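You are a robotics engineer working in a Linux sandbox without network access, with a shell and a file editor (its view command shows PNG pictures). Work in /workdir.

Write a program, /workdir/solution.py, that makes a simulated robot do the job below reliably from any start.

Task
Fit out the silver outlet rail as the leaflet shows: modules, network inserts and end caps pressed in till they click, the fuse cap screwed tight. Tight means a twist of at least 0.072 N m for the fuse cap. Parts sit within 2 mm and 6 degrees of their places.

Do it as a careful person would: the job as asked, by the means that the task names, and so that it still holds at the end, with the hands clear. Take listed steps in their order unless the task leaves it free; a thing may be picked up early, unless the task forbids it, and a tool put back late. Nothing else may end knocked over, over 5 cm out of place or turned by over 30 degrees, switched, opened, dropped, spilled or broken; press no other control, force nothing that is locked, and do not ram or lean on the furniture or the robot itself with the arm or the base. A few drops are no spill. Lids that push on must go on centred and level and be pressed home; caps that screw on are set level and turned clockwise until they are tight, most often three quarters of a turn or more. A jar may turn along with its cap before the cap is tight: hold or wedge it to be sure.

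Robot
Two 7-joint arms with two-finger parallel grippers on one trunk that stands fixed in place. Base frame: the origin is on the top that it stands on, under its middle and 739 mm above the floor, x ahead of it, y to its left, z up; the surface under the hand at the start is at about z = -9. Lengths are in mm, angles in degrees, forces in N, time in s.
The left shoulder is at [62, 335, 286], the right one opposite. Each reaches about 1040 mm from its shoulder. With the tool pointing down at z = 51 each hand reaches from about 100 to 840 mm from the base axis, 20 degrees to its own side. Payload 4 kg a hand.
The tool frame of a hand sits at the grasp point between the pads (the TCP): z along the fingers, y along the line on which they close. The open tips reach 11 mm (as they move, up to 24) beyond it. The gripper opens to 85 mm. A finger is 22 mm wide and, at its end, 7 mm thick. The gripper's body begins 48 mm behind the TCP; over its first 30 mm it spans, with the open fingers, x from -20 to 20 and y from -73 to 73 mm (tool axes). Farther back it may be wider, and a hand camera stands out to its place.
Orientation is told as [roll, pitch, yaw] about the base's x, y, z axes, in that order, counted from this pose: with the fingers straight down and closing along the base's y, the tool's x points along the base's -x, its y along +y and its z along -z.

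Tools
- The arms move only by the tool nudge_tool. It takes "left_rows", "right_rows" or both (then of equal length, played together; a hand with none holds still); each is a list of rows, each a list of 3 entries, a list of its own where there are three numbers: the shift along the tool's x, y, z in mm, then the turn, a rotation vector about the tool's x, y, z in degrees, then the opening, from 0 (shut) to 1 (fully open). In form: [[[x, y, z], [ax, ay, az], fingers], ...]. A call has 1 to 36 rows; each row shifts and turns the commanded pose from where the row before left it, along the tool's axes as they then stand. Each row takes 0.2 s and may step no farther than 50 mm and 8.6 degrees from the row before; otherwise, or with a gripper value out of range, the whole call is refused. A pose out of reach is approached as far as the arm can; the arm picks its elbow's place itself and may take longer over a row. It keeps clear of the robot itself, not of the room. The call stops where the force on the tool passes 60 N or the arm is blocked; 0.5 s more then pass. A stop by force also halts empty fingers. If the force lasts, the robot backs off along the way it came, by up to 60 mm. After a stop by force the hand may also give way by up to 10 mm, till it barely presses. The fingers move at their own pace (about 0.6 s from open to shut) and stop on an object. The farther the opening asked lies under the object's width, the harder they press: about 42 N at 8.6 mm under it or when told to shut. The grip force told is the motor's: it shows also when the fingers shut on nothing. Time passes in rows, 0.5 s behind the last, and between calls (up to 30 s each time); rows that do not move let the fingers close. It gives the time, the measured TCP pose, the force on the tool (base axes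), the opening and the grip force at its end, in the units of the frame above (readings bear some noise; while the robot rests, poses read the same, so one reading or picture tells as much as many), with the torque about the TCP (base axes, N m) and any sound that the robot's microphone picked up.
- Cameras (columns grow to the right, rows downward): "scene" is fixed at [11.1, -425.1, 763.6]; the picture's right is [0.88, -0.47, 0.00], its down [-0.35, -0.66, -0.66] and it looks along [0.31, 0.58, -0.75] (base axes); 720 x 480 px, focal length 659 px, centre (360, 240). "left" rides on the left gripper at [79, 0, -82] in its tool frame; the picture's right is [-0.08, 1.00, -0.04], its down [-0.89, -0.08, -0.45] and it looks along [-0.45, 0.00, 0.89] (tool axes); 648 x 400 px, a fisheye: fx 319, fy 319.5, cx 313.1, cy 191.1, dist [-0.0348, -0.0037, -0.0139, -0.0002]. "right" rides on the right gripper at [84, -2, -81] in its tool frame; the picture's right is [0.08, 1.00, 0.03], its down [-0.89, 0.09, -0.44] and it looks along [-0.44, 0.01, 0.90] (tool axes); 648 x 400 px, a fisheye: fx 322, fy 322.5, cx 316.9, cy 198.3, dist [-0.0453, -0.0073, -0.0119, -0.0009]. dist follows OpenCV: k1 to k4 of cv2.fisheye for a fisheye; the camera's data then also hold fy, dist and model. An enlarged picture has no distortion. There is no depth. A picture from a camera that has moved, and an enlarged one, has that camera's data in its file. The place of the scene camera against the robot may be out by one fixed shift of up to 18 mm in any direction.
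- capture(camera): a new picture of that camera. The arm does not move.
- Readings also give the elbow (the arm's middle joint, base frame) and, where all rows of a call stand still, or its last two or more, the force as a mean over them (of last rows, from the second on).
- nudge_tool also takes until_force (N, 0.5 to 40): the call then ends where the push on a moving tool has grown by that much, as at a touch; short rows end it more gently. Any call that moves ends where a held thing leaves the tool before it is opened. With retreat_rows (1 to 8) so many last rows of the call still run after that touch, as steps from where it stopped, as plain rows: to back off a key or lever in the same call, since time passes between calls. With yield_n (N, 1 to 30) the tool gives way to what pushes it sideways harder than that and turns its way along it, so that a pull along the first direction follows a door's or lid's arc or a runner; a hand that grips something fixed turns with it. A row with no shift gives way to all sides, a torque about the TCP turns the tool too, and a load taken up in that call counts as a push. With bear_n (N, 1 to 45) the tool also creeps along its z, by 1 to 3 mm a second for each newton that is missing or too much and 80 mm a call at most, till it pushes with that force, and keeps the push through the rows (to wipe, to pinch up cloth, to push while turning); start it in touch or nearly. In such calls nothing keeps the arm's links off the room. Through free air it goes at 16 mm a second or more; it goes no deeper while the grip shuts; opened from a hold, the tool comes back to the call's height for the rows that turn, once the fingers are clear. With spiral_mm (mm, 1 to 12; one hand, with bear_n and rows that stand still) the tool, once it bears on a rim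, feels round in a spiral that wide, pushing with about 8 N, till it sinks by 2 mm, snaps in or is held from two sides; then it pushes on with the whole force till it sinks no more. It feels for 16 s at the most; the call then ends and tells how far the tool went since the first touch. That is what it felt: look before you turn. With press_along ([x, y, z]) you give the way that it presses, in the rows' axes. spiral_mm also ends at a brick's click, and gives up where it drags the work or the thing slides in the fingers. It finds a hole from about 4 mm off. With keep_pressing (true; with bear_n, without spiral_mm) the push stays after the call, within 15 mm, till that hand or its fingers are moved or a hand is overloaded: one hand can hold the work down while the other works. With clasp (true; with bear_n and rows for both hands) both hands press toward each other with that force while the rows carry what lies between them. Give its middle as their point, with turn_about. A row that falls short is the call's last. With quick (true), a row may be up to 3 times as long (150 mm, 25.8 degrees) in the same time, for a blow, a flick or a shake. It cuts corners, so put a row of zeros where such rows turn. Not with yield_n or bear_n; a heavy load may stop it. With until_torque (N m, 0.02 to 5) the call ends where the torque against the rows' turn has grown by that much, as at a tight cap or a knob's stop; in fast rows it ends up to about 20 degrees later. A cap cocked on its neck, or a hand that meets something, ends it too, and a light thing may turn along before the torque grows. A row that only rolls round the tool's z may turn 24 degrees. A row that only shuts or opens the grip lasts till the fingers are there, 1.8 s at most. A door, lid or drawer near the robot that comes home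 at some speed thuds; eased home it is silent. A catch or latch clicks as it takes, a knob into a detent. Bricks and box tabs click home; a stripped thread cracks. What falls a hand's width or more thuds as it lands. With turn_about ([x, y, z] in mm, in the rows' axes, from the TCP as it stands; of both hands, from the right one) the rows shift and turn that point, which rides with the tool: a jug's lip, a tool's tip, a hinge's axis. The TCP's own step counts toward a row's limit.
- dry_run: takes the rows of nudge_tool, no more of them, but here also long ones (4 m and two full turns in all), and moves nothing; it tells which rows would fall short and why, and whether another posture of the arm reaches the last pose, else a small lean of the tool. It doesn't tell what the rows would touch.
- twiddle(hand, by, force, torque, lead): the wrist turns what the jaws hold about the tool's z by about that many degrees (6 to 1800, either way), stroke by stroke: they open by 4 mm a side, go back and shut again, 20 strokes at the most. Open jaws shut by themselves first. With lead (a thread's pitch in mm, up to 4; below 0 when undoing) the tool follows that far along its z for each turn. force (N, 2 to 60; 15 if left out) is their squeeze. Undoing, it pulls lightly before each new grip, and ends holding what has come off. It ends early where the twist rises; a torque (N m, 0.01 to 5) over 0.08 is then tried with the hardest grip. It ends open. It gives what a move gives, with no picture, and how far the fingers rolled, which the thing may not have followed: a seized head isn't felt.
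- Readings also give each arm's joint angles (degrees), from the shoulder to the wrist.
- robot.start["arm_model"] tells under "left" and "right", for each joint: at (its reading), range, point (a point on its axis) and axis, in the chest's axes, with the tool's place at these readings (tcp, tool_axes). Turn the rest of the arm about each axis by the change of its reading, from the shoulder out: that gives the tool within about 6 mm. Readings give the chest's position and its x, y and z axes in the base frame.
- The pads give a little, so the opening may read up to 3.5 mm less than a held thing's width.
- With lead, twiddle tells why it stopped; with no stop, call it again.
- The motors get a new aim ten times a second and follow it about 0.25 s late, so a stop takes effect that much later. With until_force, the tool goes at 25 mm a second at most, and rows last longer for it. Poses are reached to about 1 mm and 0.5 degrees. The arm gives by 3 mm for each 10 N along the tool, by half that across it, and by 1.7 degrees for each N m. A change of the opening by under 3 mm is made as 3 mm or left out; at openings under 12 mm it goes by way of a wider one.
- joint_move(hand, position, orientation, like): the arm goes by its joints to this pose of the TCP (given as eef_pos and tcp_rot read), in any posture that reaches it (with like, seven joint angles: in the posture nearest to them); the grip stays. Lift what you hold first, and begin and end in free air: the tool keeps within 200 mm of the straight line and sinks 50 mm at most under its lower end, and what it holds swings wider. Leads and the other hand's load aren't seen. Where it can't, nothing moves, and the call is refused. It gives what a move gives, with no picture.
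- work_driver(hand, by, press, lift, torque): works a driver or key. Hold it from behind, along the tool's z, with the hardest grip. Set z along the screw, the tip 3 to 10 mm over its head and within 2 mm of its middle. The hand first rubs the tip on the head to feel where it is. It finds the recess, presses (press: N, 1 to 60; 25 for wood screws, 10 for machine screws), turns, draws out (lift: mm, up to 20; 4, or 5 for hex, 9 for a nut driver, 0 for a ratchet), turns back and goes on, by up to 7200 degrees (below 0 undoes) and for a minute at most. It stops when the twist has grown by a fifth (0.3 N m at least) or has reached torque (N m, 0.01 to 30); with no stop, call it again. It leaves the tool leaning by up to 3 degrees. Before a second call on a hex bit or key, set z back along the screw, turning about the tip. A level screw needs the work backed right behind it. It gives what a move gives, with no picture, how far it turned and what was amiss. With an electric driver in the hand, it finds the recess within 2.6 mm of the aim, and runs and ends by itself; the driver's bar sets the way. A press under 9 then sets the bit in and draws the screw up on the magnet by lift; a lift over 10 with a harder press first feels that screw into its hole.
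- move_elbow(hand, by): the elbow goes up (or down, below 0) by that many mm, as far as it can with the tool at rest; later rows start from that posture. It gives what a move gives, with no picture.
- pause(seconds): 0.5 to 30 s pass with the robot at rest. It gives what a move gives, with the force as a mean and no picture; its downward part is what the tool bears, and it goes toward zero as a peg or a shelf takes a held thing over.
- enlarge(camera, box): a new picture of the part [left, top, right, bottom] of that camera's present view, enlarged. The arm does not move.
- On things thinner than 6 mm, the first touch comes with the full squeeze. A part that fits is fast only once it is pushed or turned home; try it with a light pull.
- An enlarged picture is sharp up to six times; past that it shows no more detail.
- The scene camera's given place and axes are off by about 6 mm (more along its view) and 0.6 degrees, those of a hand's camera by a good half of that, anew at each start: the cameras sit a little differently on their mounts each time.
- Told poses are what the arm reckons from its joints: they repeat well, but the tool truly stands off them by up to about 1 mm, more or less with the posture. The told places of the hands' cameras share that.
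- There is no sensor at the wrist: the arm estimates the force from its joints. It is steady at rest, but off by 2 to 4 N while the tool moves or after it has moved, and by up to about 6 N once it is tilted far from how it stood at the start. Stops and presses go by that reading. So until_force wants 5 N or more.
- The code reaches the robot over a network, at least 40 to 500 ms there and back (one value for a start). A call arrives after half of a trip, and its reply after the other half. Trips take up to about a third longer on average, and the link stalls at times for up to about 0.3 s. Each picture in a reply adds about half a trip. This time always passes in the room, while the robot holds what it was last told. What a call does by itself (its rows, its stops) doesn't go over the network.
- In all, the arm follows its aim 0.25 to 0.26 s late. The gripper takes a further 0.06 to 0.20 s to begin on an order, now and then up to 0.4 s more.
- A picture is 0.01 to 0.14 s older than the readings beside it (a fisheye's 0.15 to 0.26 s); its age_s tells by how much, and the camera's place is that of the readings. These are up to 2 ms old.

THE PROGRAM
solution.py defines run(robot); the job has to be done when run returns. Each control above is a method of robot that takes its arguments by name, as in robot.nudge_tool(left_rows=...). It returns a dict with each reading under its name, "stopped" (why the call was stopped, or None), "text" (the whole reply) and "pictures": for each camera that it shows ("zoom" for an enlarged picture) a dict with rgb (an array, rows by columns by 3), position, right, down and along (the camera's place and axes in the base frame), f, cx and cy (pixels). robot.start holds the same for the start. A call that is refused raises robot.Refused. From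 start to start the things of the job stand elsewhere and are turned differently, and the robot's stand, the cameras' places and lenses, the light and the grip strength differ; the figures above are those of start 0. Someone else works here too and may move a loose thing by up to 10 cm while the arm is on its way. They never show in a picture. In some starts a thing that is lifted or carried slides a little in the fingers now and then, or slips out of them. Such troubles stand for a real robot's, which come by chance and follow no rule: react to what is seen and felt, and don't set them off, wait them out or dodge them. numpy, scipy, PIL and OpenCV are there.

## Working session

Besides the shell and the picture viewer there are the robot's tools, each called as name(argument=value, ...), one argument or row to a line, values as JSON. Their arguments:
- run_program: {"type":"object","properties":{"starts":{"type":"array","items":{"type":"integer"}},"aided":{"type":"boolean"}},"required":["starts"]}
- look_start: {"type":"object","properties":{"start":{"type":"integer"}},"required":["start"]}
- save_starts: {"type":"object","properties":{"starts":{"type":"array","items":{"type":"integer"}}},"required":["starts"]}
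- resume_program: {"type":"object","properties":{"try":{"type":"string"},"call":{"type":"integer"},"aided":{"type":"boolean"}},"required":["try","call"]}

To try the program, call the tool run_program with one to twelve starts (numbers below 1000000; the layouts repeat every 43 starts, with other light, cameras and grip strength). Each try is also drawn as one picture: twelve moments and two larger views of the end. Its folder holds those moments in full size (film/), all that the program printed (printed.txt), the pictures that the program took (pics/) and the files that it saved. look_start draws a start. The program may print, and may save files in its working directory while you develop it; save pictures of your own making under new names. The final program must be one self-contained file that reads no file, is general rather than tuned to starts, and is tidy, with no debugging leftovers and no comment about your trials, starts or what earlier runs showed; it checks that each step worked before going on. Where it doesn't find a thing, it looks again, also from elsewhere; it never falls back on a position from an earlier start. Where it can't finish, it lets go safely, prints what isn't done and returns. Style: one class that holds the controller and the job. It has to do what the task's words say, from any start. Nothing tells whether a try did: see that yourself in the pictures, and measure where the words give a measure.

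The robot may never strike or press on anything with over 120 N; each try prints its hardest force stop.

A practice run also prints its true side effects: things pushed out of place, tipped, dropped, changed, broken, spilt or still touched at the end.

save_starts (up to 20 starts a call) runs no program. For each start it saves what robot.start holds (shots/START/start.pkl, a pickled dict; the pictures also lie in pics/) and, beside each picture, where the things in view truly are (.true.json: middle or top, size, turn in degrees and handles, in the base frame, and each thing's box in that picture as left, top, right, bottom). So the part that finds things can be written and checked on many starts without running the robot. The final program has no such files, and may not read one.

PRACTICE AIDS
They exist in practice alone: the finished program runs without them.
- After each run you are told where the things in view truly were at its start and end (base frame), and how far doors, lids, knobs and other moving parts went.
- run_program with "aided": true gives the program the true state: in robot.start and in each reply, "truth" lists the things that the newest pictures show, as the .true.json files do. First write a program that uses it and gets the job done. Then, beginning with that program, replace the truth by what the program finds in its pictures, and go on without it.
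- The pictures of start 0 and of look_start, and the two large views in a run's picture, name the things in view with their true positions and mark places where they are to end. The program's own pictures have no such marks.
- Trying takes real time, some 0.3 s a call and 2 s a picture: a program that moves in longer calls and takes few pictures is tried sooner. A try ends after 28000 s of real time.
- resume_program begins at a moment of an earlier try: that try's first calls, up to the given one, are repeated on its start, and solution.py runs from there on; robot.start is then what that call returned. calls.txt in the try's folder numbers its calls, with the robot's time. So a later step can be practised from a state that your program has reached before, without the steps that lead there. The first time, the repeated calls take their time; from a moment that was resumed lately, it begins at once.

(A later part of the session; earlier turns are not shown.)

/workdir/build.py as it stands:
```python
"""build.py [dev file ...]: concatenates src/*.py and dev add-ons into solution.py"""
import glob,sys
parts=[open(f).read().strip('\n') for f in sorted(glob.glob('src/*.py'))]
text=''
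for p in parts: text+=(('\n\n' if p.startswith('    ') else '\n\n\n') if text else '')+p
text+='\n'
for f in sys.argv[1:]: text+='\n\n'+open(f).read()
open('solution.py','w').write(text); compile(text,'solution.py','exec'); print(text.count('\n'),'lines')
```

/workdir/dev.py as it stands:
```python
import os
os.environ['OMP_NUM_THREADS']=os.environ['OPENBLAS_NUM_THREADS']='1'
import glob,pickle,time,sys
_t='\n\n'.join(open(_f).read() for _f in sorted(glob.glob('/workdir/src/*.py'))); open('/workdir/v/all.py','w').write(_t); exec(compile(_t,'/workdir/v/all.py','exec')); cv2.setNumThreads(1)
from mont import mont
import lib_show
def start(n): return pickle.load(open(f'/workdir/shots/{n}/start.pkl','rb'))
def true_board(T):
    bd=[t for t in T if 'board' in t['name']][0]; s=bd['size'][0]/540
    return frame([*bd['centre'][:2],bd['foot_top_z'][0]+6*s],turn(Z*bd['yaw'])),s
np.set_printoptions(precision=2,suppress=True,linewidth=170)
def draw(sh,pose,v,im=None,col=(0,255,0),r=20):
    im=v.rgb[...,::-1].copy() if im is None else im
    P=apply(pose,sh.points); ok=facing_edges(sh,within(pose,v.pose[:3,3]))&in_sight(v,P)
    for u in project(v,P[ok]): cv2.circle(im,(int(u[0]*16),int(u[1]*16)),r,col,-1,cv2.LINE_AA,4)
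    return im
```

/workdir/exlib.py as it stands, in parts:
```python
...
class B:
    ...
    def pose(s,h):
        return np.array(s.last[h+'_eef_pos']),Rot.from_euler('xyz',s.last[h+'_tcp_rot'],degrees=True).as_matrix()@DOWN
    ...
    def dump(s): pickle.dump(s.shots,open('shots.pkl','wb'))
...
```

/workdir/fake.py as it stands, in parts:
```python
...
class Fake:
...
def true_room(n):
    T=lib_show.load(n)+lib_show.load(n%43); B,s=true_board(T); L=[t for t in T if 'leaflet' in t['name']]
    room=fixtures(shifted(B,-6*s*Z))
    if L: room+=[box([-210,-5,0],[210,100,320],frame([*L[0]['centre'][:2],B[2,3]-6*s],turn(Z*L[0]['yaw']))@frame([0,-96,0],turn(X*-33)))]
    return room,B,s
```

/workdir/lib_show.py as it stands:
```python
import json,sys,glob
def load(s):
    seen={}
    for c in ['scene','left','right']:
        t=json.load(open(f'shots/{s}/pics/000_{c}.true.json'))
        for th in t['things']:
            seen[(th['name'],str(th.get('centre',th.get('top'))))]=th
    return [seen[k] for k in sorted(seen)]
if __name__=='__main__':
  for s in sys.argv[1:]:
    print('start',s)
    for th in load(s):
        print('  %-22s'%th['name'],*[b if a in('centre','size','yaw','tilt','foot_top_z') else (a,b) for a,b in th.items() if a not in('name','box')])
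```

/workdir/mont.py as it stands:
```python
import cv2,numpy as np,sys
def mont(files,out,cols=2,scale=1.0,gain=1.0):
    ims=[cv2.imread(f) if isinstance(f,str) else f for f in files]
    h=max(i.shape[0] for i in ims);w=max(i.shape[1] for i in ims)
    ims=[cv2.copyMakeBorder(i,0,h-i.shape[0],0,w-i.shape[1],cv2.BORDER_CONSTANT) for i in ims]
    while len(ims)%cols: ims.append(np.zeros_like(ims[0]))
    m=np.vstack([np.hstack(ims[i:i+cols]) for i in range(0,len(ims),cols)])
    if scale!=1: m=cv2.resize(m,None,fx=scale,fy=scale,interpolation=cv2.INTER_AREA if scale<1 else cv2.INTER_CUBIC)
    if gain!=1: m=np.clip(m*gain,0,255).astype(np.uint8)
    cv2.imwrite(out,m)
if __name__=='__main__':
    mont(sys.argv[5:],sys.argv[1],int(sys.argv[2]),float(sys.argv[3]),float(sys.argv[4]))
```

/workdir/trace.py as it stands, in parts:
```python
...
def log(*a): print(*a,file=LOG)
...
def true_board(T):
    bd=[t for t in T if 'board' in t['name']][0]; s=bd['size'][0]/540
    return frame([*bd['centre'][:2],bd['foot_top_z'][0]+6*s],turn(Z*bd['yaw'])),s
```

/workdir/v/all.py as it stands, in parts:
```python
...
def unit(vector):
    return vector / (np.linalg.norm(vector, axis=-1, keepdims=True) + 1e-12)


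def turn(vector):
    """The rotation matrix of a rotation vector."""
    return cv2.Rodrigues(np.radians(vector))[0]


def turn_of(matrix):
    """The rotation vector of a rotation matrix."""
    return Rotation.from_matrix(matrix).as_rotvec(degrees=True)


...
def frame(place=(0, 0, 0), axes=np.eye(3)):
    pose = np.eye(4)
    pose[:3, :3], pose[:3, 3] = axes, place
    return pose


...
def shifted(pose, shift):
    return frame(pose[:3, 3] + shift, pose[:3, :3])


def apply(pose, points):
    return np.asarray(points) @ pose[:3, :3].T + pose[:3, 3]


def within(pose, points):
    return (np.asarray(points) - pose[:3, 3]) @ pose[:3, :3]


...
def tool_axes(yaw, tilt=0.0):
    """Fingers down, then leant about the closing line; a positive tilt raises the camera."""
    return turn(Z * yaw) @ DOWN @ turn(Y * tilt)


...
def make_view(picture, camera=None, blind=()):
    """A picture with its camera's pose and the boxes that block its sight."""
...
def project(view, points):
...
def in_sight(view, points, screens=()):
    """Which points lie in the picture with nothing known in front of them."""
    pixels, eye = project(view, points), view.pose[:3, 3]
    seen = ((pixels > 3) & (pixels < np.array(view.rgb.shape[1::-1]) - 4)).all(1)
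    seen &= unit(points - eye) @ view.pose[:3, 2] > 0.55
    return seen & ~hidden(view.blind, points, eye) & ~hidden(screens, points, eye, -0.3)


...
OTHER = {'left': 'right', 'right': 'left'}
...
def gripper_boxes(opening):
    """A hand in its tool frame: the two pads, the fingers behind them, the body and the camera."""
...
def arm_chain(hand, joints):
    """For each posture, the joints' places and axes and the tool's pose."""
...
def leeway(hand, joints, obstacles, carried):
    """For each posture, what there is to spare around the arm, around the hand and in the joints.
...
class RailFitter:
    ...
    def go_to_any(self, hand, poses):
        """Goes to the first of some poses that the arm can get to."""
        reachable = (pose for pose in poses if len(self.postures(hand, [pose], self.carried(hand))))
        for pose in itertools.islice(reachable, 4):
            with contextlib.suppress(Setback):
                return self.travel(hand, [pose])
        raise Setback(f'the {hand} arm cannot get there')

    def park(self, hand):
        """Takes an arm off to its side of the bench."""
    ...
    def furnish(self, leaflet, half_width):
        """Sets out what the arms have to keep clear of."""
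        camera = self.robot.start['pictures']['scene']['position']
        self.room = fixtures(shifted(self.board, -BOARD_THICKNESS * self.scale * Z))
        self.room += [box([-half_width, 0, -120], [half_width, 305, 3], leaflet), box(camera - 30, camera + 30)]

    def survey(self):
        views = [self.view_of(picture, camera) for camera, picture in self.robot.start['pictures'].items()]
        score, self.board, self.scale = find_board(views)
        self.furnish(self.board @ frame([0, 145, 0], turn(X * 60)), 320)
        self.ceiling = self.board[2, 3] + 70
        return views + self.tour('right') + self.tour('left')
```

run_program(
  starts=[58,43,85,55],
  aided=true,
)

```text
start 58: the program ran to its end; ended at 96 s after 30 calls; force stops 0; side effects: none; picture: runs/020_start58/film.png
truly, at the start (base frame, mm): black switch module middle [366.0, -170.0, 10.0], turned -76.0 degrees; grey fuse module middle [214.0, 139.0, 13.0], turned 27.0 degrees; white mains module middle [419.0, -98.0, 13.0], turned 32.0 degrees; white mains module middle [334.0, -115.0, 13.0], turned 36.0 degrees; red backup module middle [232.0, 76.0, 13.0], turned 101.0 degrees; green charger module middle [289.0, 175.0, 13.0], turned -49.0 degrees; yellow video module middle [295.0, -61.0, 13.0], turned -155.0 degrees; teal data module middle [389.0, 4.0, 13.0], turned 90.0 degrees; fuse cap middle [525.0, -122.0, 4.0], turned 154.0 degrees; network insert middle [409.0, -238.0, 7.0], turned 77.0 degrees; blue end cap middle [311.0, 98.0, 16.0], turned 13.0 degrees; network insert middle [384.0, -335.0, 4.0], turned -61.0 degrees; blue end cap middle [487.0, -207.0, 5.0], turned 122.0 degrees; teal t-shirt middle [502.0, -465.0, 32.0], its own corners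 (two of the hem, then the upper outer ends) [[642.0, -433.0, -8.0], [511.0, -481.0, -8.0], [537.0, -355.0, -7.0], [602.0, -497.0, -8.0]], the middle of its top edge [377.0, -528.0, 0.0], 13% lying open; outlet rail leaflet middle [544.0, 73.0, 123.0], turned -58.0 degrees
truly, at the end (base frame, mm): black switch module middle [366.0, -170.0, 10.0], turned -76.0 degrees; grey fuse module middle [214.0, 139.0, 13.0], turned 27.0 degrees; white mains module middle [419.0, -98.0, 13.0], turned 32.0 degrees; white mains module middle [334.0, -115.0, 13.0], turned 36.0 degrees; red backup module middle [232.0, 76.0, 13.0], turned 101.0 degrees; green charger module middle [289.0, 175.0, 13.0], turned -49.0 degrees; yellow video module middle [295.0, -61.0, 13.0], turned -155.0 degrees; teal data module middle [389.0, 4.0, 13.0], turned 90.0 degrees; fuse cap middle [525.0, -122.0, 4.0], turned 154.0 degrees; network insert middle [409.0, -238.0, 7.0], turned 77.0 degrees; blue end cap middle [311.0, 98.0, 16.0], turned 13.0 degrees; network insert middle [384.0, -335.0, 4.0], turned -61.0 degrees; blue end cap middle [487.0, -207.0, 5.0], turned 122.0 degrees; outlet rail middle [244.0, -134.0, 13.0], turned -59.0 degrees; outlet kit board middle [307.0, -97.0, -1.0], turned -59.0 degrees; teal t-shirt middle [502.0, -465.0, 32.0], its own corners (two of the hem, then the upper outer ends) [[642.0, -433.0, -8.0], [511.0, -481.0, -8.0], [537.0, -355.0, -7.0], [602.0, -497.0, -8.0]], the middle of its top edge [377.0, -528.0, 0.0], 13% lying open

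start 43: the program ran to its end; ended at 115 s after 39 calls; force stops 0; side effects: none; picture: runs/020_start43/film.png
truly, at the start (base frame, mm): black switch module middle [307.0, 76.0, 13.0], turned -56.0 degrees; grey fuse module middle [411.0, 278.0, 10.0], turned -119.0 degrees; white mains module middle [357.0, 2.0, 12.0], turned -73.0 degrees; white mains module middle [422.0, 11.0, 11.0], turned 135.0 degrees; red backup module middle [349.0, 286.0, 12.0], turned -137.0 degrees; green charger module middle [297.0, -63.0, 12.0], turned -88.0 degrees; yellow video module middle [343.0, 174.0, 12.0], turned -54.0 degrees; teal data module middle [383.0, 102.0, 12.0], turned -171.0 degrees; fuse cap middle [441.0, -68.0, 3.0], turned 81.0 degrees; network insert middle [349.0, -108.0, 3.0], turned -55.0 degrees; blue end cap middle [291.0, 221.0, 5.0], turned -13.0 degrees; network insert middle [281.0, -166.0, 3.0], turned -160.0 degrees; blue end cap middle [401.0, -143.0, 16.0], turned 90.0 degrees; outlet rail leaflet middle [570.0, 167.0, 123.0], turned -83.0 degrees; outlet kit board middle [292.0, 45.0, -1.0], turned -86.0 degrees; outlet rail middle [221.0, 41.0, 12.0], turned -86.0 degrees
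truly, at the end (base frame, mm): black switch module middle [307.0, 76.0, 13.0], turned -56.0 degrees; grey fuse module middle [411.0, 278.0, 10.0], turned -119.0 degrees; white mains module middle [357.0, 2.0, 12.0], turned -73.0 degrees; white mains module middle [422.0, 11.0, 11.0], turned 135.0 degrees; red backup module middle [349.0, 286.0, 12.0], turned -137.0 degrees; green charger module middle [297.0, -63.0, 12.0], turned -88.0 degrees; yellow video module middle [343.0, 174.0, 12.0], turned -54.0 degrees; teal data module middle [383.0, 102.0, 12.0], turned -171.0 degrees; fuse cap middle [441.0, -68.0, 3.0], turned 81.0 degrees; network insert middle [349.0, -108.0, 3.0], turned -55.0 degrees; blue end cap middle [291.0, 221.0, 5.0], turned -13.0 degrees; network insert middle [281.0, -166.0, 3.0], turned -160.0 degrees; blue end cap middle [401.0, -143.0, 16.0], turned 90.0 degrees; outlet rail middle [221.0, 41.0, 12.0], turned -86.0 degrees; outlet kit board middle [292.0, 45.0, -1.0], turned -86.0 degrees; teal t-shirt middle [298.0, -371.0, 32.0], its own corners (two of the hem, then the upper outer ends) [[436.0, -406.0, -8.0], [298.0, -390.0, -8.0], [379.0, -289.0, -7.0], [372.0, -445.0, -9.0]], the middle of its top edge [157.0, -370.0, 0.0], 13% lying open

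start 85: the program ran to its end; ended at 124 s after 40 calls; force stops 0; side effects: none; picture: runs/020_start85/film.png
truly, at the start (base frame, mm): black switch module middle [259.0, -264.0, 12.0], turned 9.0 degrees; grey fuse module middle [215.0, 59.0, 14.0], turned 78.0 degrees; white mains module middle [265.0, 115.0, 14.0], turned -169.0 degrees; white mains module middle [343.0, -50.0, 14.0], turned 27.0 degrees; red backup module middle [275.0, -168.0, 14.0], turned -100.0 degrees; green charger module middle [331.0, 11.0, 14.0], turned 105.0 degrees; yellow video module middle [258.0, -68.0, 14.0], turned 97.0 degrees; teal data module middle [359.0, -152.0, 14.0], turned -89.0 degrees; fuse cap middle [352.0, -191.0, 8.0], turned -166.0 degrees; network insert middle [279.0, -328.0, 5.0], turned -147.0 degrees; blue end cap middle [333.0, 70.0, 18.0], turned 17.0 degrees; network insert middle [306.0, -373.0, 5.0], turned 4.0 degrees; blue end cap middle [336.0, -302.0, 6.0], turned -147.0 degrees; teal t-shirt middle [301.0, -537.0, 32.0], its own corners (two of the hem, then the upper outer ends) [[442.0, -557.0, -8.0], [304.0, -555.0, -8.0], [372.0, -447.0, -7.0], [383.0, -603.0, -8.0]], the middle of its top edge [161.0, -552.0, 0.0], 13% lying open; outlet rail leaflet middle [529.0, -164.0, 123.0], turned -81.0 degrees; outlet kit board middle [249.0, -124.0, 0.0], turned -80.0 degrees
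truly, at the end (base frame, mm): black switch module middle [259.0, -264.0, 12.0], turned 9.0 degrees; grey fuse module middle [215.0, 59.0, 14.0], turned 78.0 degrees; white mains module middle [265.0, 115.0, 14.0], turned -169.0 degrees; white mains module middle [343.0, -50.0, 14.0], turned 27.0 degrees; red backup module middle [275.0, -168.0, 14.0], turned -100.0 degrees; green charger module middle [331.0, 11.0, 14.0], turned 105.0 degrees; yellow video module middle [258.0, -68.0, 14.0], turned 97.0 degrees; teal data module middle [359.0, -152.0, 14.0], turned -89.0 degrees; fuse cap middle [352.0, -191.0, 8.0], turned -166.0 degrees; network insert middle [279.0, -328.0, 5.0], turned -147.0 degrees; blue end cap middle [333.0, 70.0, 18.0], turned 17.0 degrees; network insert middle [306.0, -373.0, 5.0], turned 4.0 degrees; blue end cap middle [336.0, -302.0, 6.0], turned -147.0 degrees; outlet rail middle [173.0, -137.0, 14.0], turned -80.0 degrees; teal t-shirt middle [301.0, -537.0, 32.0], its own corners (two of the hem, then the upper outer ends) [[442.0, -557.0, -8.0], [304.0, -555.0, -8.0], [372.0, -447.0, -7.0], [383.0, -603.0, -8.0]], the middle of its top edge [161.0, -552.0, 0.0], 13% lying open; outlet kit board middle [249.0, -124.0, 0.0], turned -80.0 degrees

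start 55: the program ran to its end; ended at 102 s after 39 calls; force stops 0; side effects: none; picture: runs/020_start55/film.png
truly, at the start (base frame, mm): black switch module middle [274.0, -123.0, 18.0], turned 131.0 degrees; grey fuse module middle [303.0, -333.0, 16.0], turned -70.0 degrees; white mains module middle [286.0, -58.0, 16.0], turned 96.0 degrees; white mains module middle [379.0, -285.0, 16.0], turned -74.0 degrees; red backup module middle [306.0, -245.0, 16.0], turned -31.0 degrees; green charger module middle [303.0, -168.0, 16.0], turned -77.0 degrees; yellow video module middle [412.0, 30.0, 8.0], turned 10.0 degrees; teal data module middle [377.0, -192.0, 16.0], turned -67.0 degrees; fuse cap middle [345.0, -352.0, 11.0], turned 89.0 degrees; network insert middle [246.0, -441.0, 8.0], turned -65.0 degrees; blue end cap middle [363.0, -64.0, 20.0], turned -143.0 degrees; network insert middle [254.0, -499.0, 2.0], turned 41.0 degrees; blue end cap middle [341.0, -437.0, 9.0], turned -67.0 degrees; outlet rail leaflet middle [556.0, -229.0, 128.0], turned -92.0 degrees; outlet kit board middle [282.0, -224.0, 3.0], turned -87.0 degrees; teal t-shirt middle [287.0, -641.0, 36.0], its own corners (two of the hem, then the upper outer ends) [[425.0, -676.0, -3.0], [288.0, -659.0, -4.0], [368.0, -559.0, -2.0], [361.0, -715.0, -4.0]], the middle of its top edge [147.0, -640.0, 4.0], 13% lying open
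truly, at the end (base frame, mm): black switch module middle [274.0, -123.0, 18.0], turned 131.0 degrees; grey fuse module middle [303.0, -333.0, 16.0], turned -70.0 degrees; white mains module middle [286.0, -58.0, 16.0], turned 96.0 degrees; white mains module middle [379.0, -285.0, 16.0], turned -74.0 degrees; red backup module middle [306.0, -245.0, 16.0], turned -31.0 degrees; green charger module middle [303.0, -168.0, 16.0], turned -77.0 degrees; yellow video module middle [412.0, 30.0, 8.0], turned 10.0 degrees; teal data module middle [377.0, -192.0, 16.0], turned -67.0 degrees; fuse cap middle [345.0, -352.0, 11.0], turned 89.0 degrees; network insert middle [246.0, -441.0, 8.0], turned -65.0 degrees; blue end cap middle [363.0, -64.0, 20.0], turned -143.0 degrees; network insert middle [254.0, -499.0, 2.0], turned 41.0 degrees; blue end cap middle [341.0, -437.0, 9.0], turned -67.0 degrees; outlet rail middle [211.0, -229.0, 17.0], turned -87.0 degrees; outlet kit board middle [282.0, -224.0, 3.0], turned -87.0 degrees; teal t-shirt middle [287.0, -641.0, 36.0], its own corners (two of the hem, then the upper outer ends) [[425.0, -676.0, -3.0], [288.0, -659.0, -4.0], [368.0, -559.0, -2.0], [361.0, -715.0, -4.0]], the middle of its top edge [147.0, -640.0, 4.0], 13% lying open
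```

```bash
cd /workdir; grep -h "\['\|\[\"\|REFUSED" runs/018*/log.txt | cut -c1-260; grep -oh "dq [0-9]*" runs/018*/log.txt | sort | uniq -c | tr '\n' ' '; python - <<'EOF'
from dev import *
V,T,B,s=pickle.load(open(glob.glob('runs/018_start43/survey.pkl')[0],'rb'))
mont([v.rgb[...,::-1] for v in V[3:]],'v/a.png',5,.45,1.3)
EOF
```

```text
grep: runs/018*/log.txt: No such file or directory
grep: runs/018*/log.txt: No such file or directory
Traceback (most recent call last):
  File "<stdin>", line 2, in <module>
IndexError: list index out of range
```

View /workdir/v/a.png

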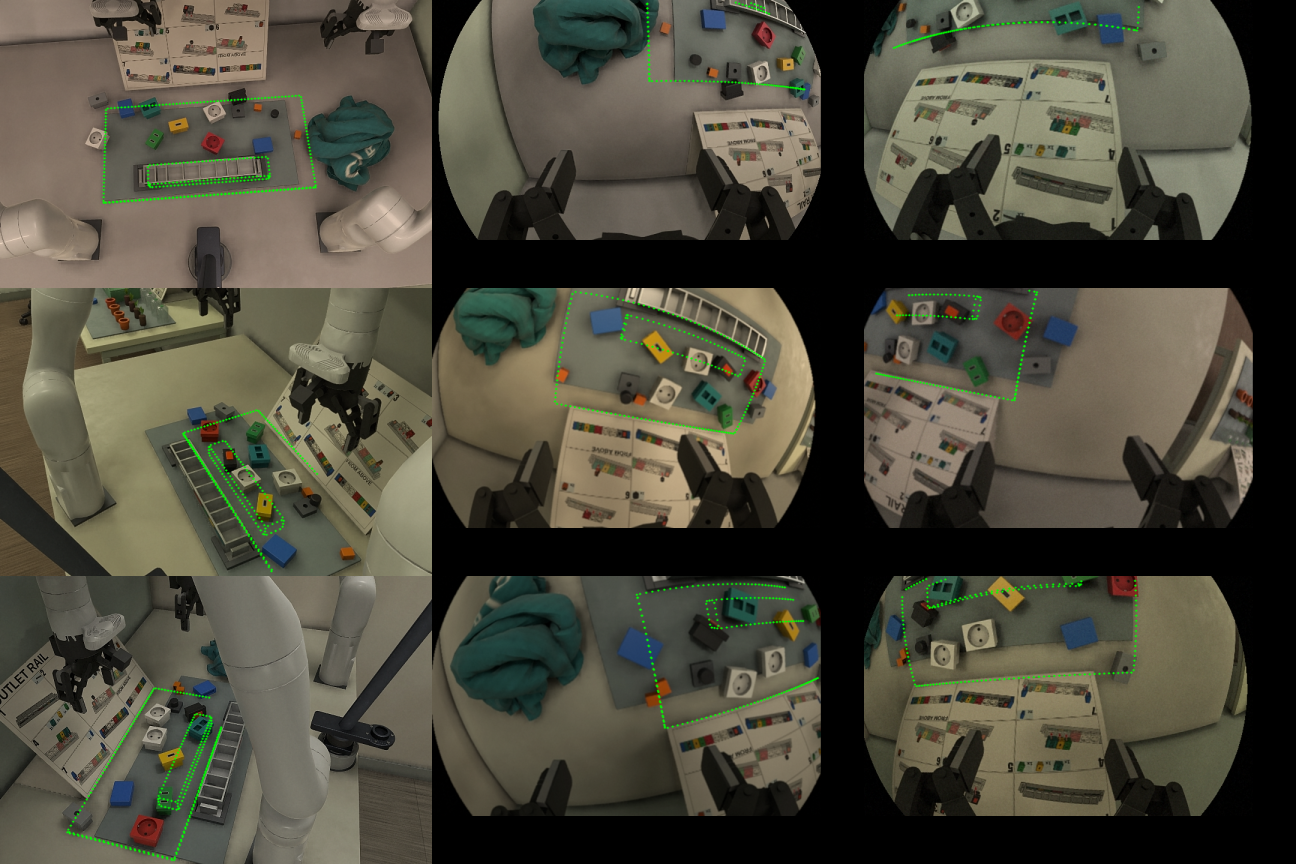

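```bash
cd /workdir && grep "\['\|\[\"\|REFUSED" runs/020*/log.txt | cut -c1-260; grep -oh "dq [0-9]*" runs/020*/log.txt | sort | uniq -c | tr '\n' ' '; python - <<'EOF'
from dev import *
V,T,B,s=pickle.load(open('runs/020_start43/survey.pkl','rb'))
mont([v.rgb[...,::-1] for v in V[3:]],'v/a.png',5,.42,1.3)
EOF
```

```text
runs/020_start85/log.txt:#3 12s travel<go_to_any joint l [332.6, 123.6, 230.3] [-8.6, 35.8, -10.7] F [2.5, 0.9, -1.0] op 85.1 q [-11  50 -66  87  14  92 132] dq 24 ['the left forearm leant on something, up to 75 N', 'stopped (left hand): the arm was blocked (f
     11 dq 0      33 dq 1      18 dq 2       1 dq 24       4 dq 3       3 dq 4       4 dq 5 
```

View /workdir/v/a.png

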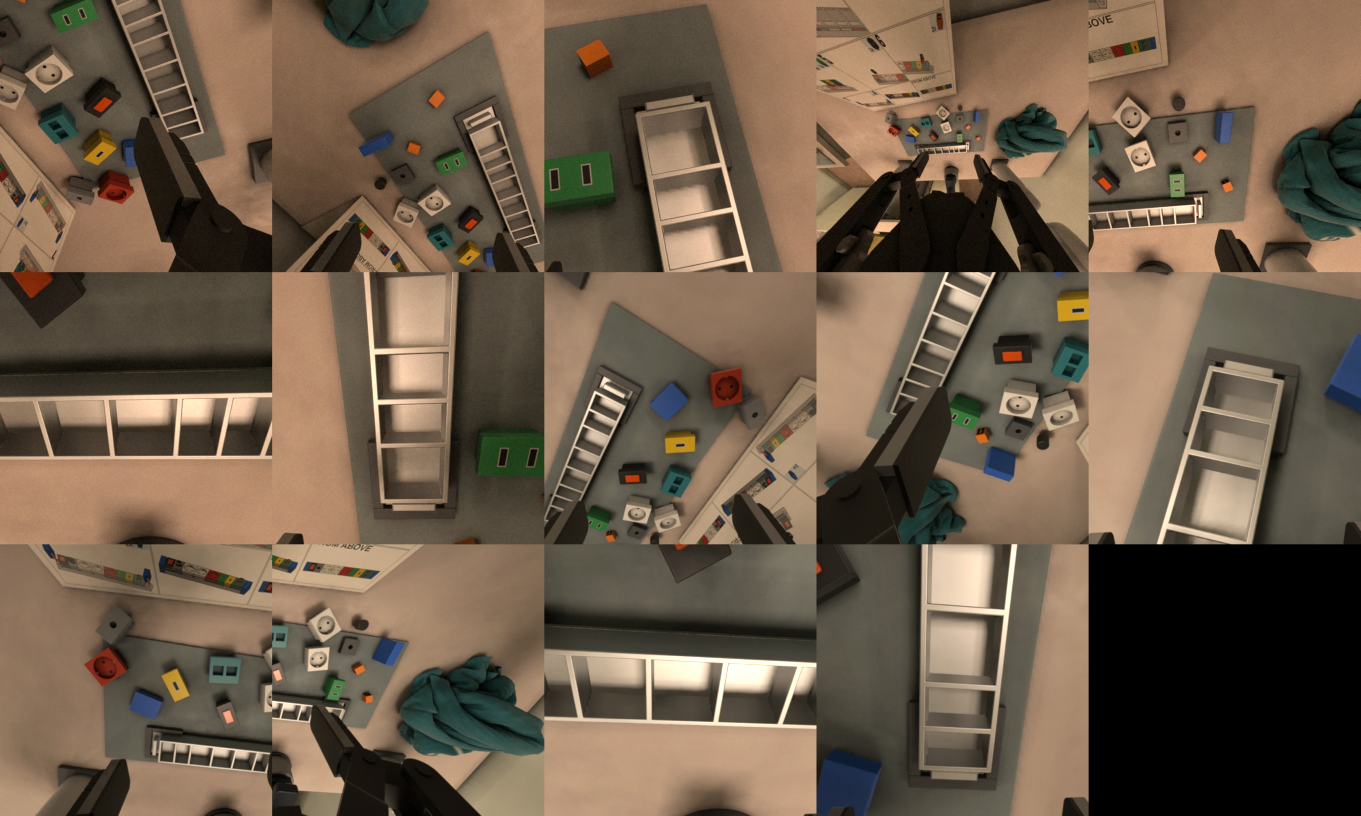

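```bash
cd /workdir && head -5 runs/020_start85/log.txt | cut -c1-330; head -5 runs/020_start85/calls.txt | cut -c1-400; python - <<'EOF'
from fake import *
f=Fake(85); b=RailFitter(f); room,B,s=true_room(85); print(f.q)
for q in (f.q['left'],[-11,50,-66,87,14,92,132]):
    q=np.array([q],float); print(leeway('left',q,room,gripper_boxes(85)),within(B,arm_chain('left',q)[0][0,3:5]))
EOF
```

```text
#1 7s travel<go_to_any joint l [375.1, -92.4, 303.5] [-17.3, 19.7, -14.3] F [1.4, 0.0, -0.9] op 85.1 q [ 24  40 -33  60  -5  89 140] dq 1 
#2 10s travel<go_to_any joint l [341.9, 99.3, 235.1] [-9.7, 34.7, -10.4] F [1.5, 0.9, -1.1] op 85.1 q [ -6  46 -57  84   9  90 137] dq 0 
#3 12s travel<go_to_any joint l [332.6, 123.6, 230.3] [-8.6, 35.8, -10.7] F [2.5, 0.9, -1.0] op 85.1 q [-11  50 -66  87  14  92 132] dq 24 ['the left forearm leant on something, up to 75 N', 'stopped (left hand): the arm was blocked (forearm on something outside)']
#4 15s travel<go_to_any joint l [308.5, 288.5, 238.8] [-4.5, 23.9, 8.7] F [2.0, -0.3, -0.2] op 85.1 q [-51  50 -94 107  28  89 118] dq 0 
#5 18s travel<go_to_any joint l [249.6, 421.3, 232.5] [0.1, 0.0, 29.8] F [2.1, 0.6, 0.6] op 85.1 q [ -91   51 -122  128   41   87  103] dq 1 
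1 7.4 s joint_move
2 9.9 s joint_move
3 12.4 s joint_move
4 15.4 s joint_move
5 18.4 s joint_move
{'left': array([ 30.7,  42.9, -13.7,  45. ,   9.3,  92.9, 139.7]), 'right': array([ -46.5,   25.9,  -14. ,   86.1,    6.6,   68.8, -148.5])}
[[ 12.06 233.48  57.3   60.  ]] [[-298.09  112.67  597.87]
 [ -52.4   308.06  614.73]]
[[ 15.97 436.35  60.   186.  ]] [[-494.68  211.09  563.55]
 [-206.97  307.03  480.81]]
```

```bash
cd /workdir && ls runs/020_start85/film | head -3; python - <<'EOF'
from fake import *
ims=[]
best=[]
for n in range(87):
    room,B,s=true_room(n); v=make_view(start(n)['pictures']['scene'])
    P=apply(B,[[x,395,z] for x in range(-700,700,50) for z in (500,600,700)])
    best.append((in_sight(v,P).mean(),n))
for sc,n in sorted(best)[::-1][:3]+[(0,85)]:
    room,B,s=true_room(n); v=make_view(start(n)['pictures']['scene']); im=v.rgb[...,::-1].copy(); print(n,sc)
    if sc==0: im=cv2.resize(cv2.imread(sorted(glob.glob('runs/020_start85/film/*'))[1]),(720,480))
    P=apply(B,[[x,395,z] for x in range(-700,701,100) for z in (0,200,400,500,600,700)])
    for u in project(v,P[in_sight(v,P)]): cv2.circle(im,tuple(u.astype(int).tolist()),2,(0,255,0),-1)
    ims.append(im)
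mont(ims,'v/a.png',2,.9,1.3)
EOF
```

```text
00_0s.png
01_15s.png
02_22s.png
26 0.42857142857142855
19 0.10714285714285714
85 0.07142857142857142
85 0
```

View /workdir/v/a.png

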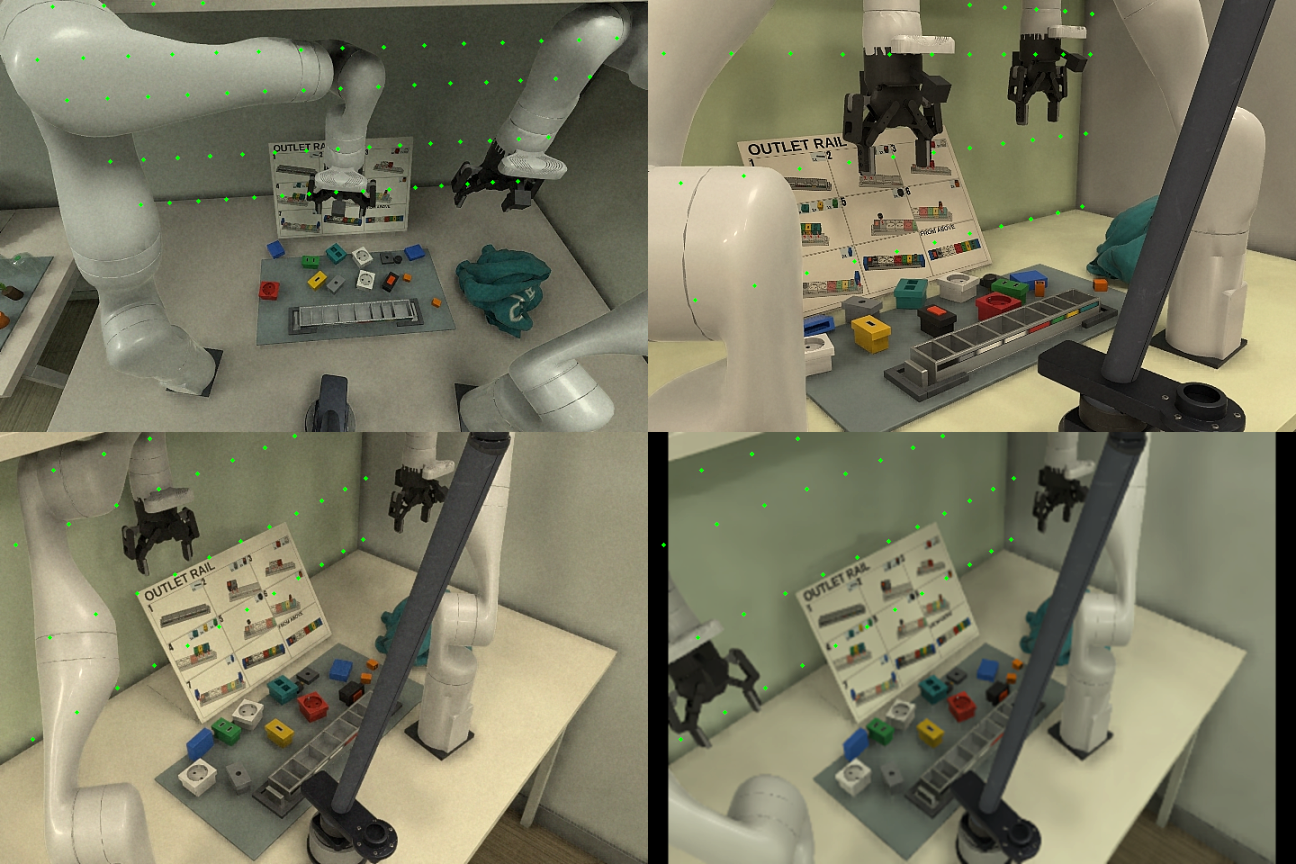

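```bash
cd /workdir && cat > t_up.py <<'EOF'
def run(robot):
    b=RailFitter(robot); b.board,b.scale=true_board(robot.start['truth']); b.ceiling=70
    b.furnish(b.board @ frame([0, 145, 0], turn(X * 60)), 320); V=[]
    a=turn_of(b.board[:3,:3])[2]+90
    for h,m in (('left',-1),('right',1)):
        b.park(OTHER[h])
        for x,yaw in ((m*420,0),(m*200,-m*50),(m*100,m*20)):
            try: b.go_to_any(h,[frame(apply(b.board,[x,y,z]),tool_axes(a+180+yaw+dy,t)) for t in (-100,-90,-80) for y in (150,220,80) for z in (380,330,450) for dy in (0,15,-15)])
            except Setback as e: log(e); continue
            V.append(make_view(robot.capture(camera=h)['pictures'][h],h))
    pickle.dump((V,b.board),open('up.pkl','wb'))
EOF
python build.py trace.py t_up.py
```

```text
974 lines
```

run_program(
  starts=[2],
  aided=true,
)

```text
start 2: the program ran to its end; ended at 29 s after 13 calls; force stops 0; side effects: none; picture: runs/021_start2/film.png
truly, at the start (base frame, mm): black switch module middle [388.0, 14.0, 21.0], turned -34.0 degrees; grey fuse module middle [476.0, 412.0, 17.0], turned -99.0 degrees; white mains module middle [436.0, 151.0, 24.0], turned 10.0 degrees; white mains module middle [472.0, 72.0, 24.0], turned 172.0 degrees; red backup module middle [320.0, 385.0, 24.0], turned 99.0 degrees; green charger module middle [321.0, 308.0, 24.0], turned 24.0 degrees; yellow video module middle [365.0, 196.0, 24.0], turned -42.0 degrees; teal data module middle [343.0, 74.0, 24.0], turned 167.0 degrees; fuse cap middle [456.0, 7.0, 22.0], turned -121.0 degrees; network insert middle [472.0, -62.0, 14.0], turned -163.0 degrees; blue end cap middle [425.0, 322.0, 16.0], turned 24.0 degrees; network insert middle [492.0, -79.0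, 14.0], turned -97.0 degrees; blue end cap middle [407.0, -94.0, 16.0], turned 161.0 degrees; teal t-shirt middle [371.0, -290.0, 41.0], its own corners (two of the hem, then the upper outer ends) [[512.0, -314.0, 1.0], [374.0, -308.0, 1.0], [445.0, -202.0, 2.0], [452.0, -358.0, 0.0]], the middle of its top edge [232.0, -301.0, 9.0], 13% lying open; outlet rail leaflet middle [622.0, 167.0, 132.0], turned -82.0 degrees; outlet kit board middle [331.0, 124.0, 9.0], turned -82.0 degrees
truly, at the end (base frame, mm): black switch module middle [388.0, 14.0, 21.0], turned -34.0 degrees; grey fuse module middle [476.0, 412.0, 17.0], turned -99.0 degrees; white mains module middle [436.0, 151.0, 24.0], turned 10.0 degrees; white mains module middle [472.0, 72.0, 24.0], turned 172.0 degrees; red backup module middle [320.0, 385.0, 24.0], turned 99.0 degrees; green charger module middle [321.0, 308.0, 24.0], turned 24.0 degrees; yellow video module middle [365.0, 196.0, 24.0], turned -42.0 degrees; teal data module middle [343.0, 74.0, 24.0], turned 167.0 degrees; fuse cap middle [456.0, 7.0, 22.0], turned -121.0 degrees; network insert middle [472.0, -62.0, 14.0], turned -163.0 degrees; blue end cap middle [425.0, 322.0, 16.0], turned 24.0 degrees; network insert middle [492.0, -79.0, 14.0], turned -97.0 degrees; blue end cap middle [407.0, -94.0, 16.0], turned 161.0 degrees; outlet rail leaflet middle [622.0, 167.0, 132.0], turned -82.0 degrees; teal t-shirt middle [371.0, -290.0, 41.0], its own corners (two of the hem, then the upper outer ends) [[512.0, -314.0, 1.0], [374.0, -308.0, 1.0], [445.0, -202.0, 2.0], [452.0, -358.0, 0.0]], the middle of its top edge [232.0, -301.0, 9.0], 13% lying open; outlet kit board middle [331.0, 124.0, 9.0], turned -82.0 degrees
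```

```bash
cd /workdir && cat > t_up2.py <<'EOF'
from fake import *
V,B=pickle.load(open(sorted(glob.glob('runs/*_start2/up.pkl'))[-1],'rb')); B=shifted(B,-6*Z); ims=[]
for v in V:
    im=v.rgb[...,::-1].copy(); print(within(B,v.pose[:3,3]))
    P=apply(B,[[x,y,z] for x in range(-700,701,100) for y,z in ((395,705),(395,500),(200,705),(-41,705))])
    for u in project(v,P[in_sight(v,P)]): cv2.circle(im,tuple(u.astype(int).tolist()),2,(0,255,0),-1)
    ims.append(im)
mont(ims,'v/a.png',2,1,1.3)
EOF
python t_up2.py
```

```text
[261.78 172.65 245.28]
```

View /workdir/v/a.png

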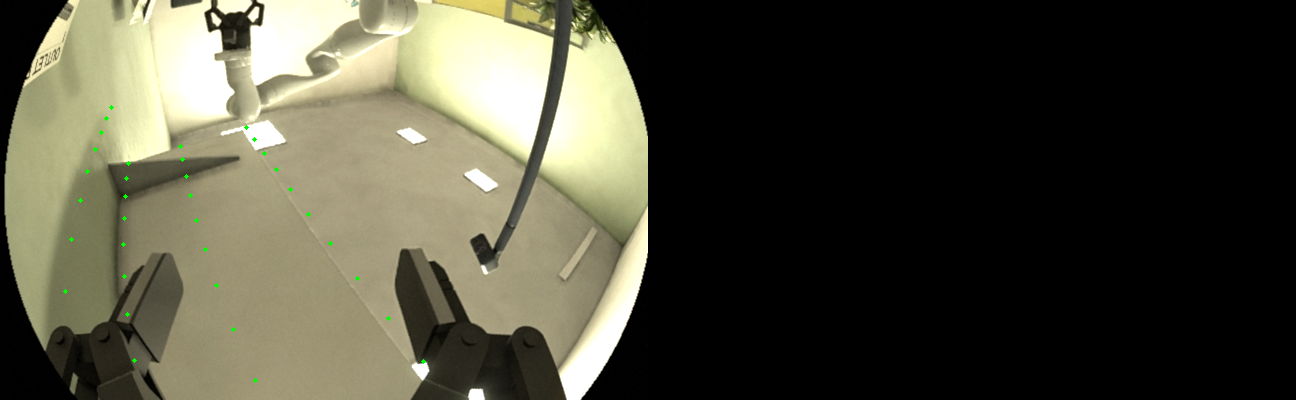

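```bash
cd /workdir && cat >> dev.py <<'EOF'
def ray_of(v,uv):
    from scipy.optimize import least_squares
    f=lambda a: v.pose[:3,:3]@np.r_[a,1]
    return unit(f(least_squares(lambda a:project(v,v.pose[:3,3]+100*f(a))-uv,[.01,.01]).x))
def hit(v,uv,B,axis,val):
    e=within(B,v.pose[:3,3]); d=ray_of(v,uv)@B[:3,:3]; return e+d*(val-e[axis])/d[axis]
EOF
python - <<'EOF'
from dev import *
V,B=pickle.load(open('runs/021_start2/up.pkl','rb')); B=shifted(B,-6*Z); v=V[0]
for z in (705,720): print(hit(v,(240,158),B,2,z),hit(v,(119,198),B,2,z),hit(v,(110,165),B,1,395),hit(v,(119,198),B,1,395),hit(v,(170,152),B,2,z),hit(v,(330,255),B,2,z))
for uv in ((495,258),(478,236),(490,272),(512,226)): print(hit(v,uv,np.eye(4),1,0))
s=open('t_up.py').read()
s=s.replace("((m*420,0),(m*200,-m*50),(m*100,m*20))","((m*200,m*50),(m*200,-m*50),(m*50,m*70),(m*300,m*20))")
open('t_up.py','w').write(s)
EOF
python build.py trace.py t_up.py
```

```text
[-511.49   31.55  705.  ] [-503.63  416.87  705.  ] [-475.8   395.    584.92] [-435.09  395.    663.83] [-680.83  237.9   705.  ] [-73.49 -24.68 705.  ]
[-536.72   26.95  720.  ] [-528.6   424.84  720.  ] [-475.8   395.    584.92] [-435.09  395.    663.83] [-711.59  240.03  720.  ] [-84.43 -31.12 720.  ]
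[-251.98    0.    956.59]
[105.28   0.   616.79]
[-332.55    0.   1101.89]
[-248.09    0.    806.61]
974 lines
```

run_program(
  starts=[2],
  aided=true,
)

```text
start 2: the program ran to its end; ended at 96 s after 39 calls; force stops 0; side effects: none; picture: runs/022_start2/film.png
truly, at the start (base frame, mm): black switch module middle [388.0, 14.0, 21.0], turned -34.0 degrees; grey fuse module middle [476.0, 412.0, 17.0], turned -99.0 degrees; white mains module middle [436.0, 151.0, 24.0], turned 10.0 degrees; white mains module middle [472.0, 72.0, 24.0], turned 172.0 degrees; red backup module middle [320.0, 385.0, 24.0], turned 99.0 degrees; green charger module middle [321.0, 308.0, 24.0], turned 24.0 degrees; yellow video module middle [365.0, 196.0, 24.0], turned -42.0 degrees; teal data module middle [343.0, 74.0, 24.0], turned 167.0 degrees; fuse cap middle [456.0, 7.0, 22.0], turned -121.0 degrees; network insert middle [472.0, -62.0, 14.0], turned -163.0 degrees; blue end cap middle [425.0, 322.0, 16.0], turned 24.0 degrees; network insert middle [492.0, -79.0, 14.0], turned -97.0 degrees; blue end cap middle [407.0, -94.0, 16.0], turned 161.0 degrees; teal t-shirt middle [371.0, -290.0, 41.0], its own corners (two of the hem, then the upper outer ends) [[512.0, -314.0, 1.0], [374.0, -308.0, 1.0], [445.0, -202.0, 2.0], [452.0, -358.0, 0.0]], the middle of its top edge [232.0, -301.0, 9.0], 13% lying open; outlet rail leaflet middle [622.0, 167.0, 132.0], turned -82.0 degrees; outlet kit board middle [331.0, 124.0, 9.0], turned -82.0 degrees
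truly, at the end (base frame, mm): black switch module middle [388.0, 14.0, 21.0], turned -34.0 degrees; grey fuse module middle [476.0, 412.0, 17.0], turned -99.0 degrees; white mains module middle [436.0, 151.0, 24.0], turned 10.0 degrees; white mains module middle [472.0, 72.0, 24.0], turned 172.0 degrees; red backup module middle [320.0, 385.0, 24.0], turned 99.0 degrees; green charger module middle [321.0, 308.0, 24.0], turned 24.0 degrees; yellow video module middle [365.0, 196.0, 24.0], turned -42.0 degrees; teal data module middle [343.0, 74.0, 24.0], turned 167.0 degrees; fuse cap middle [456.0, 7.0, 22.0], turned -121.0 degrees; network insert middle [472.0, -62.0, 14.0], turned -163.0 degrees; blue end cap middle [425.0, 322.0, 16.0], turned 24.0 degrees; network insert middle [492.0, -79.0, 14.0], turned -97.0 degrees; blue end cap middle [407.0, -94.0, 16.0], turned 161.0 degrees; outlet rail middle [251.0, 113.0, 24.0], turned -82.0 degrees; teal t-shirt middle [371.0, -290.0, 41.0], its own corners (two of the hem, then the upper outer ends) [[512.0, -314.0, 1.0], [374.0, -308.0, 1.0], [445.0, -202.0, 2.0], [452.0, -358.0, 0.0]], the middle of its top edge [232.0, -301.0, 9.0], 13% lying open; outlet kit board middle [331.0, 124.0, 9.0], turned -82.0 degrees
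```

```bash
cd /workdir && python t_up2.py
```

```text
[-137.17  101.78  290.68]
[-256.66  182.8   289.78]
[ 15.16 150.25 240.18]
```

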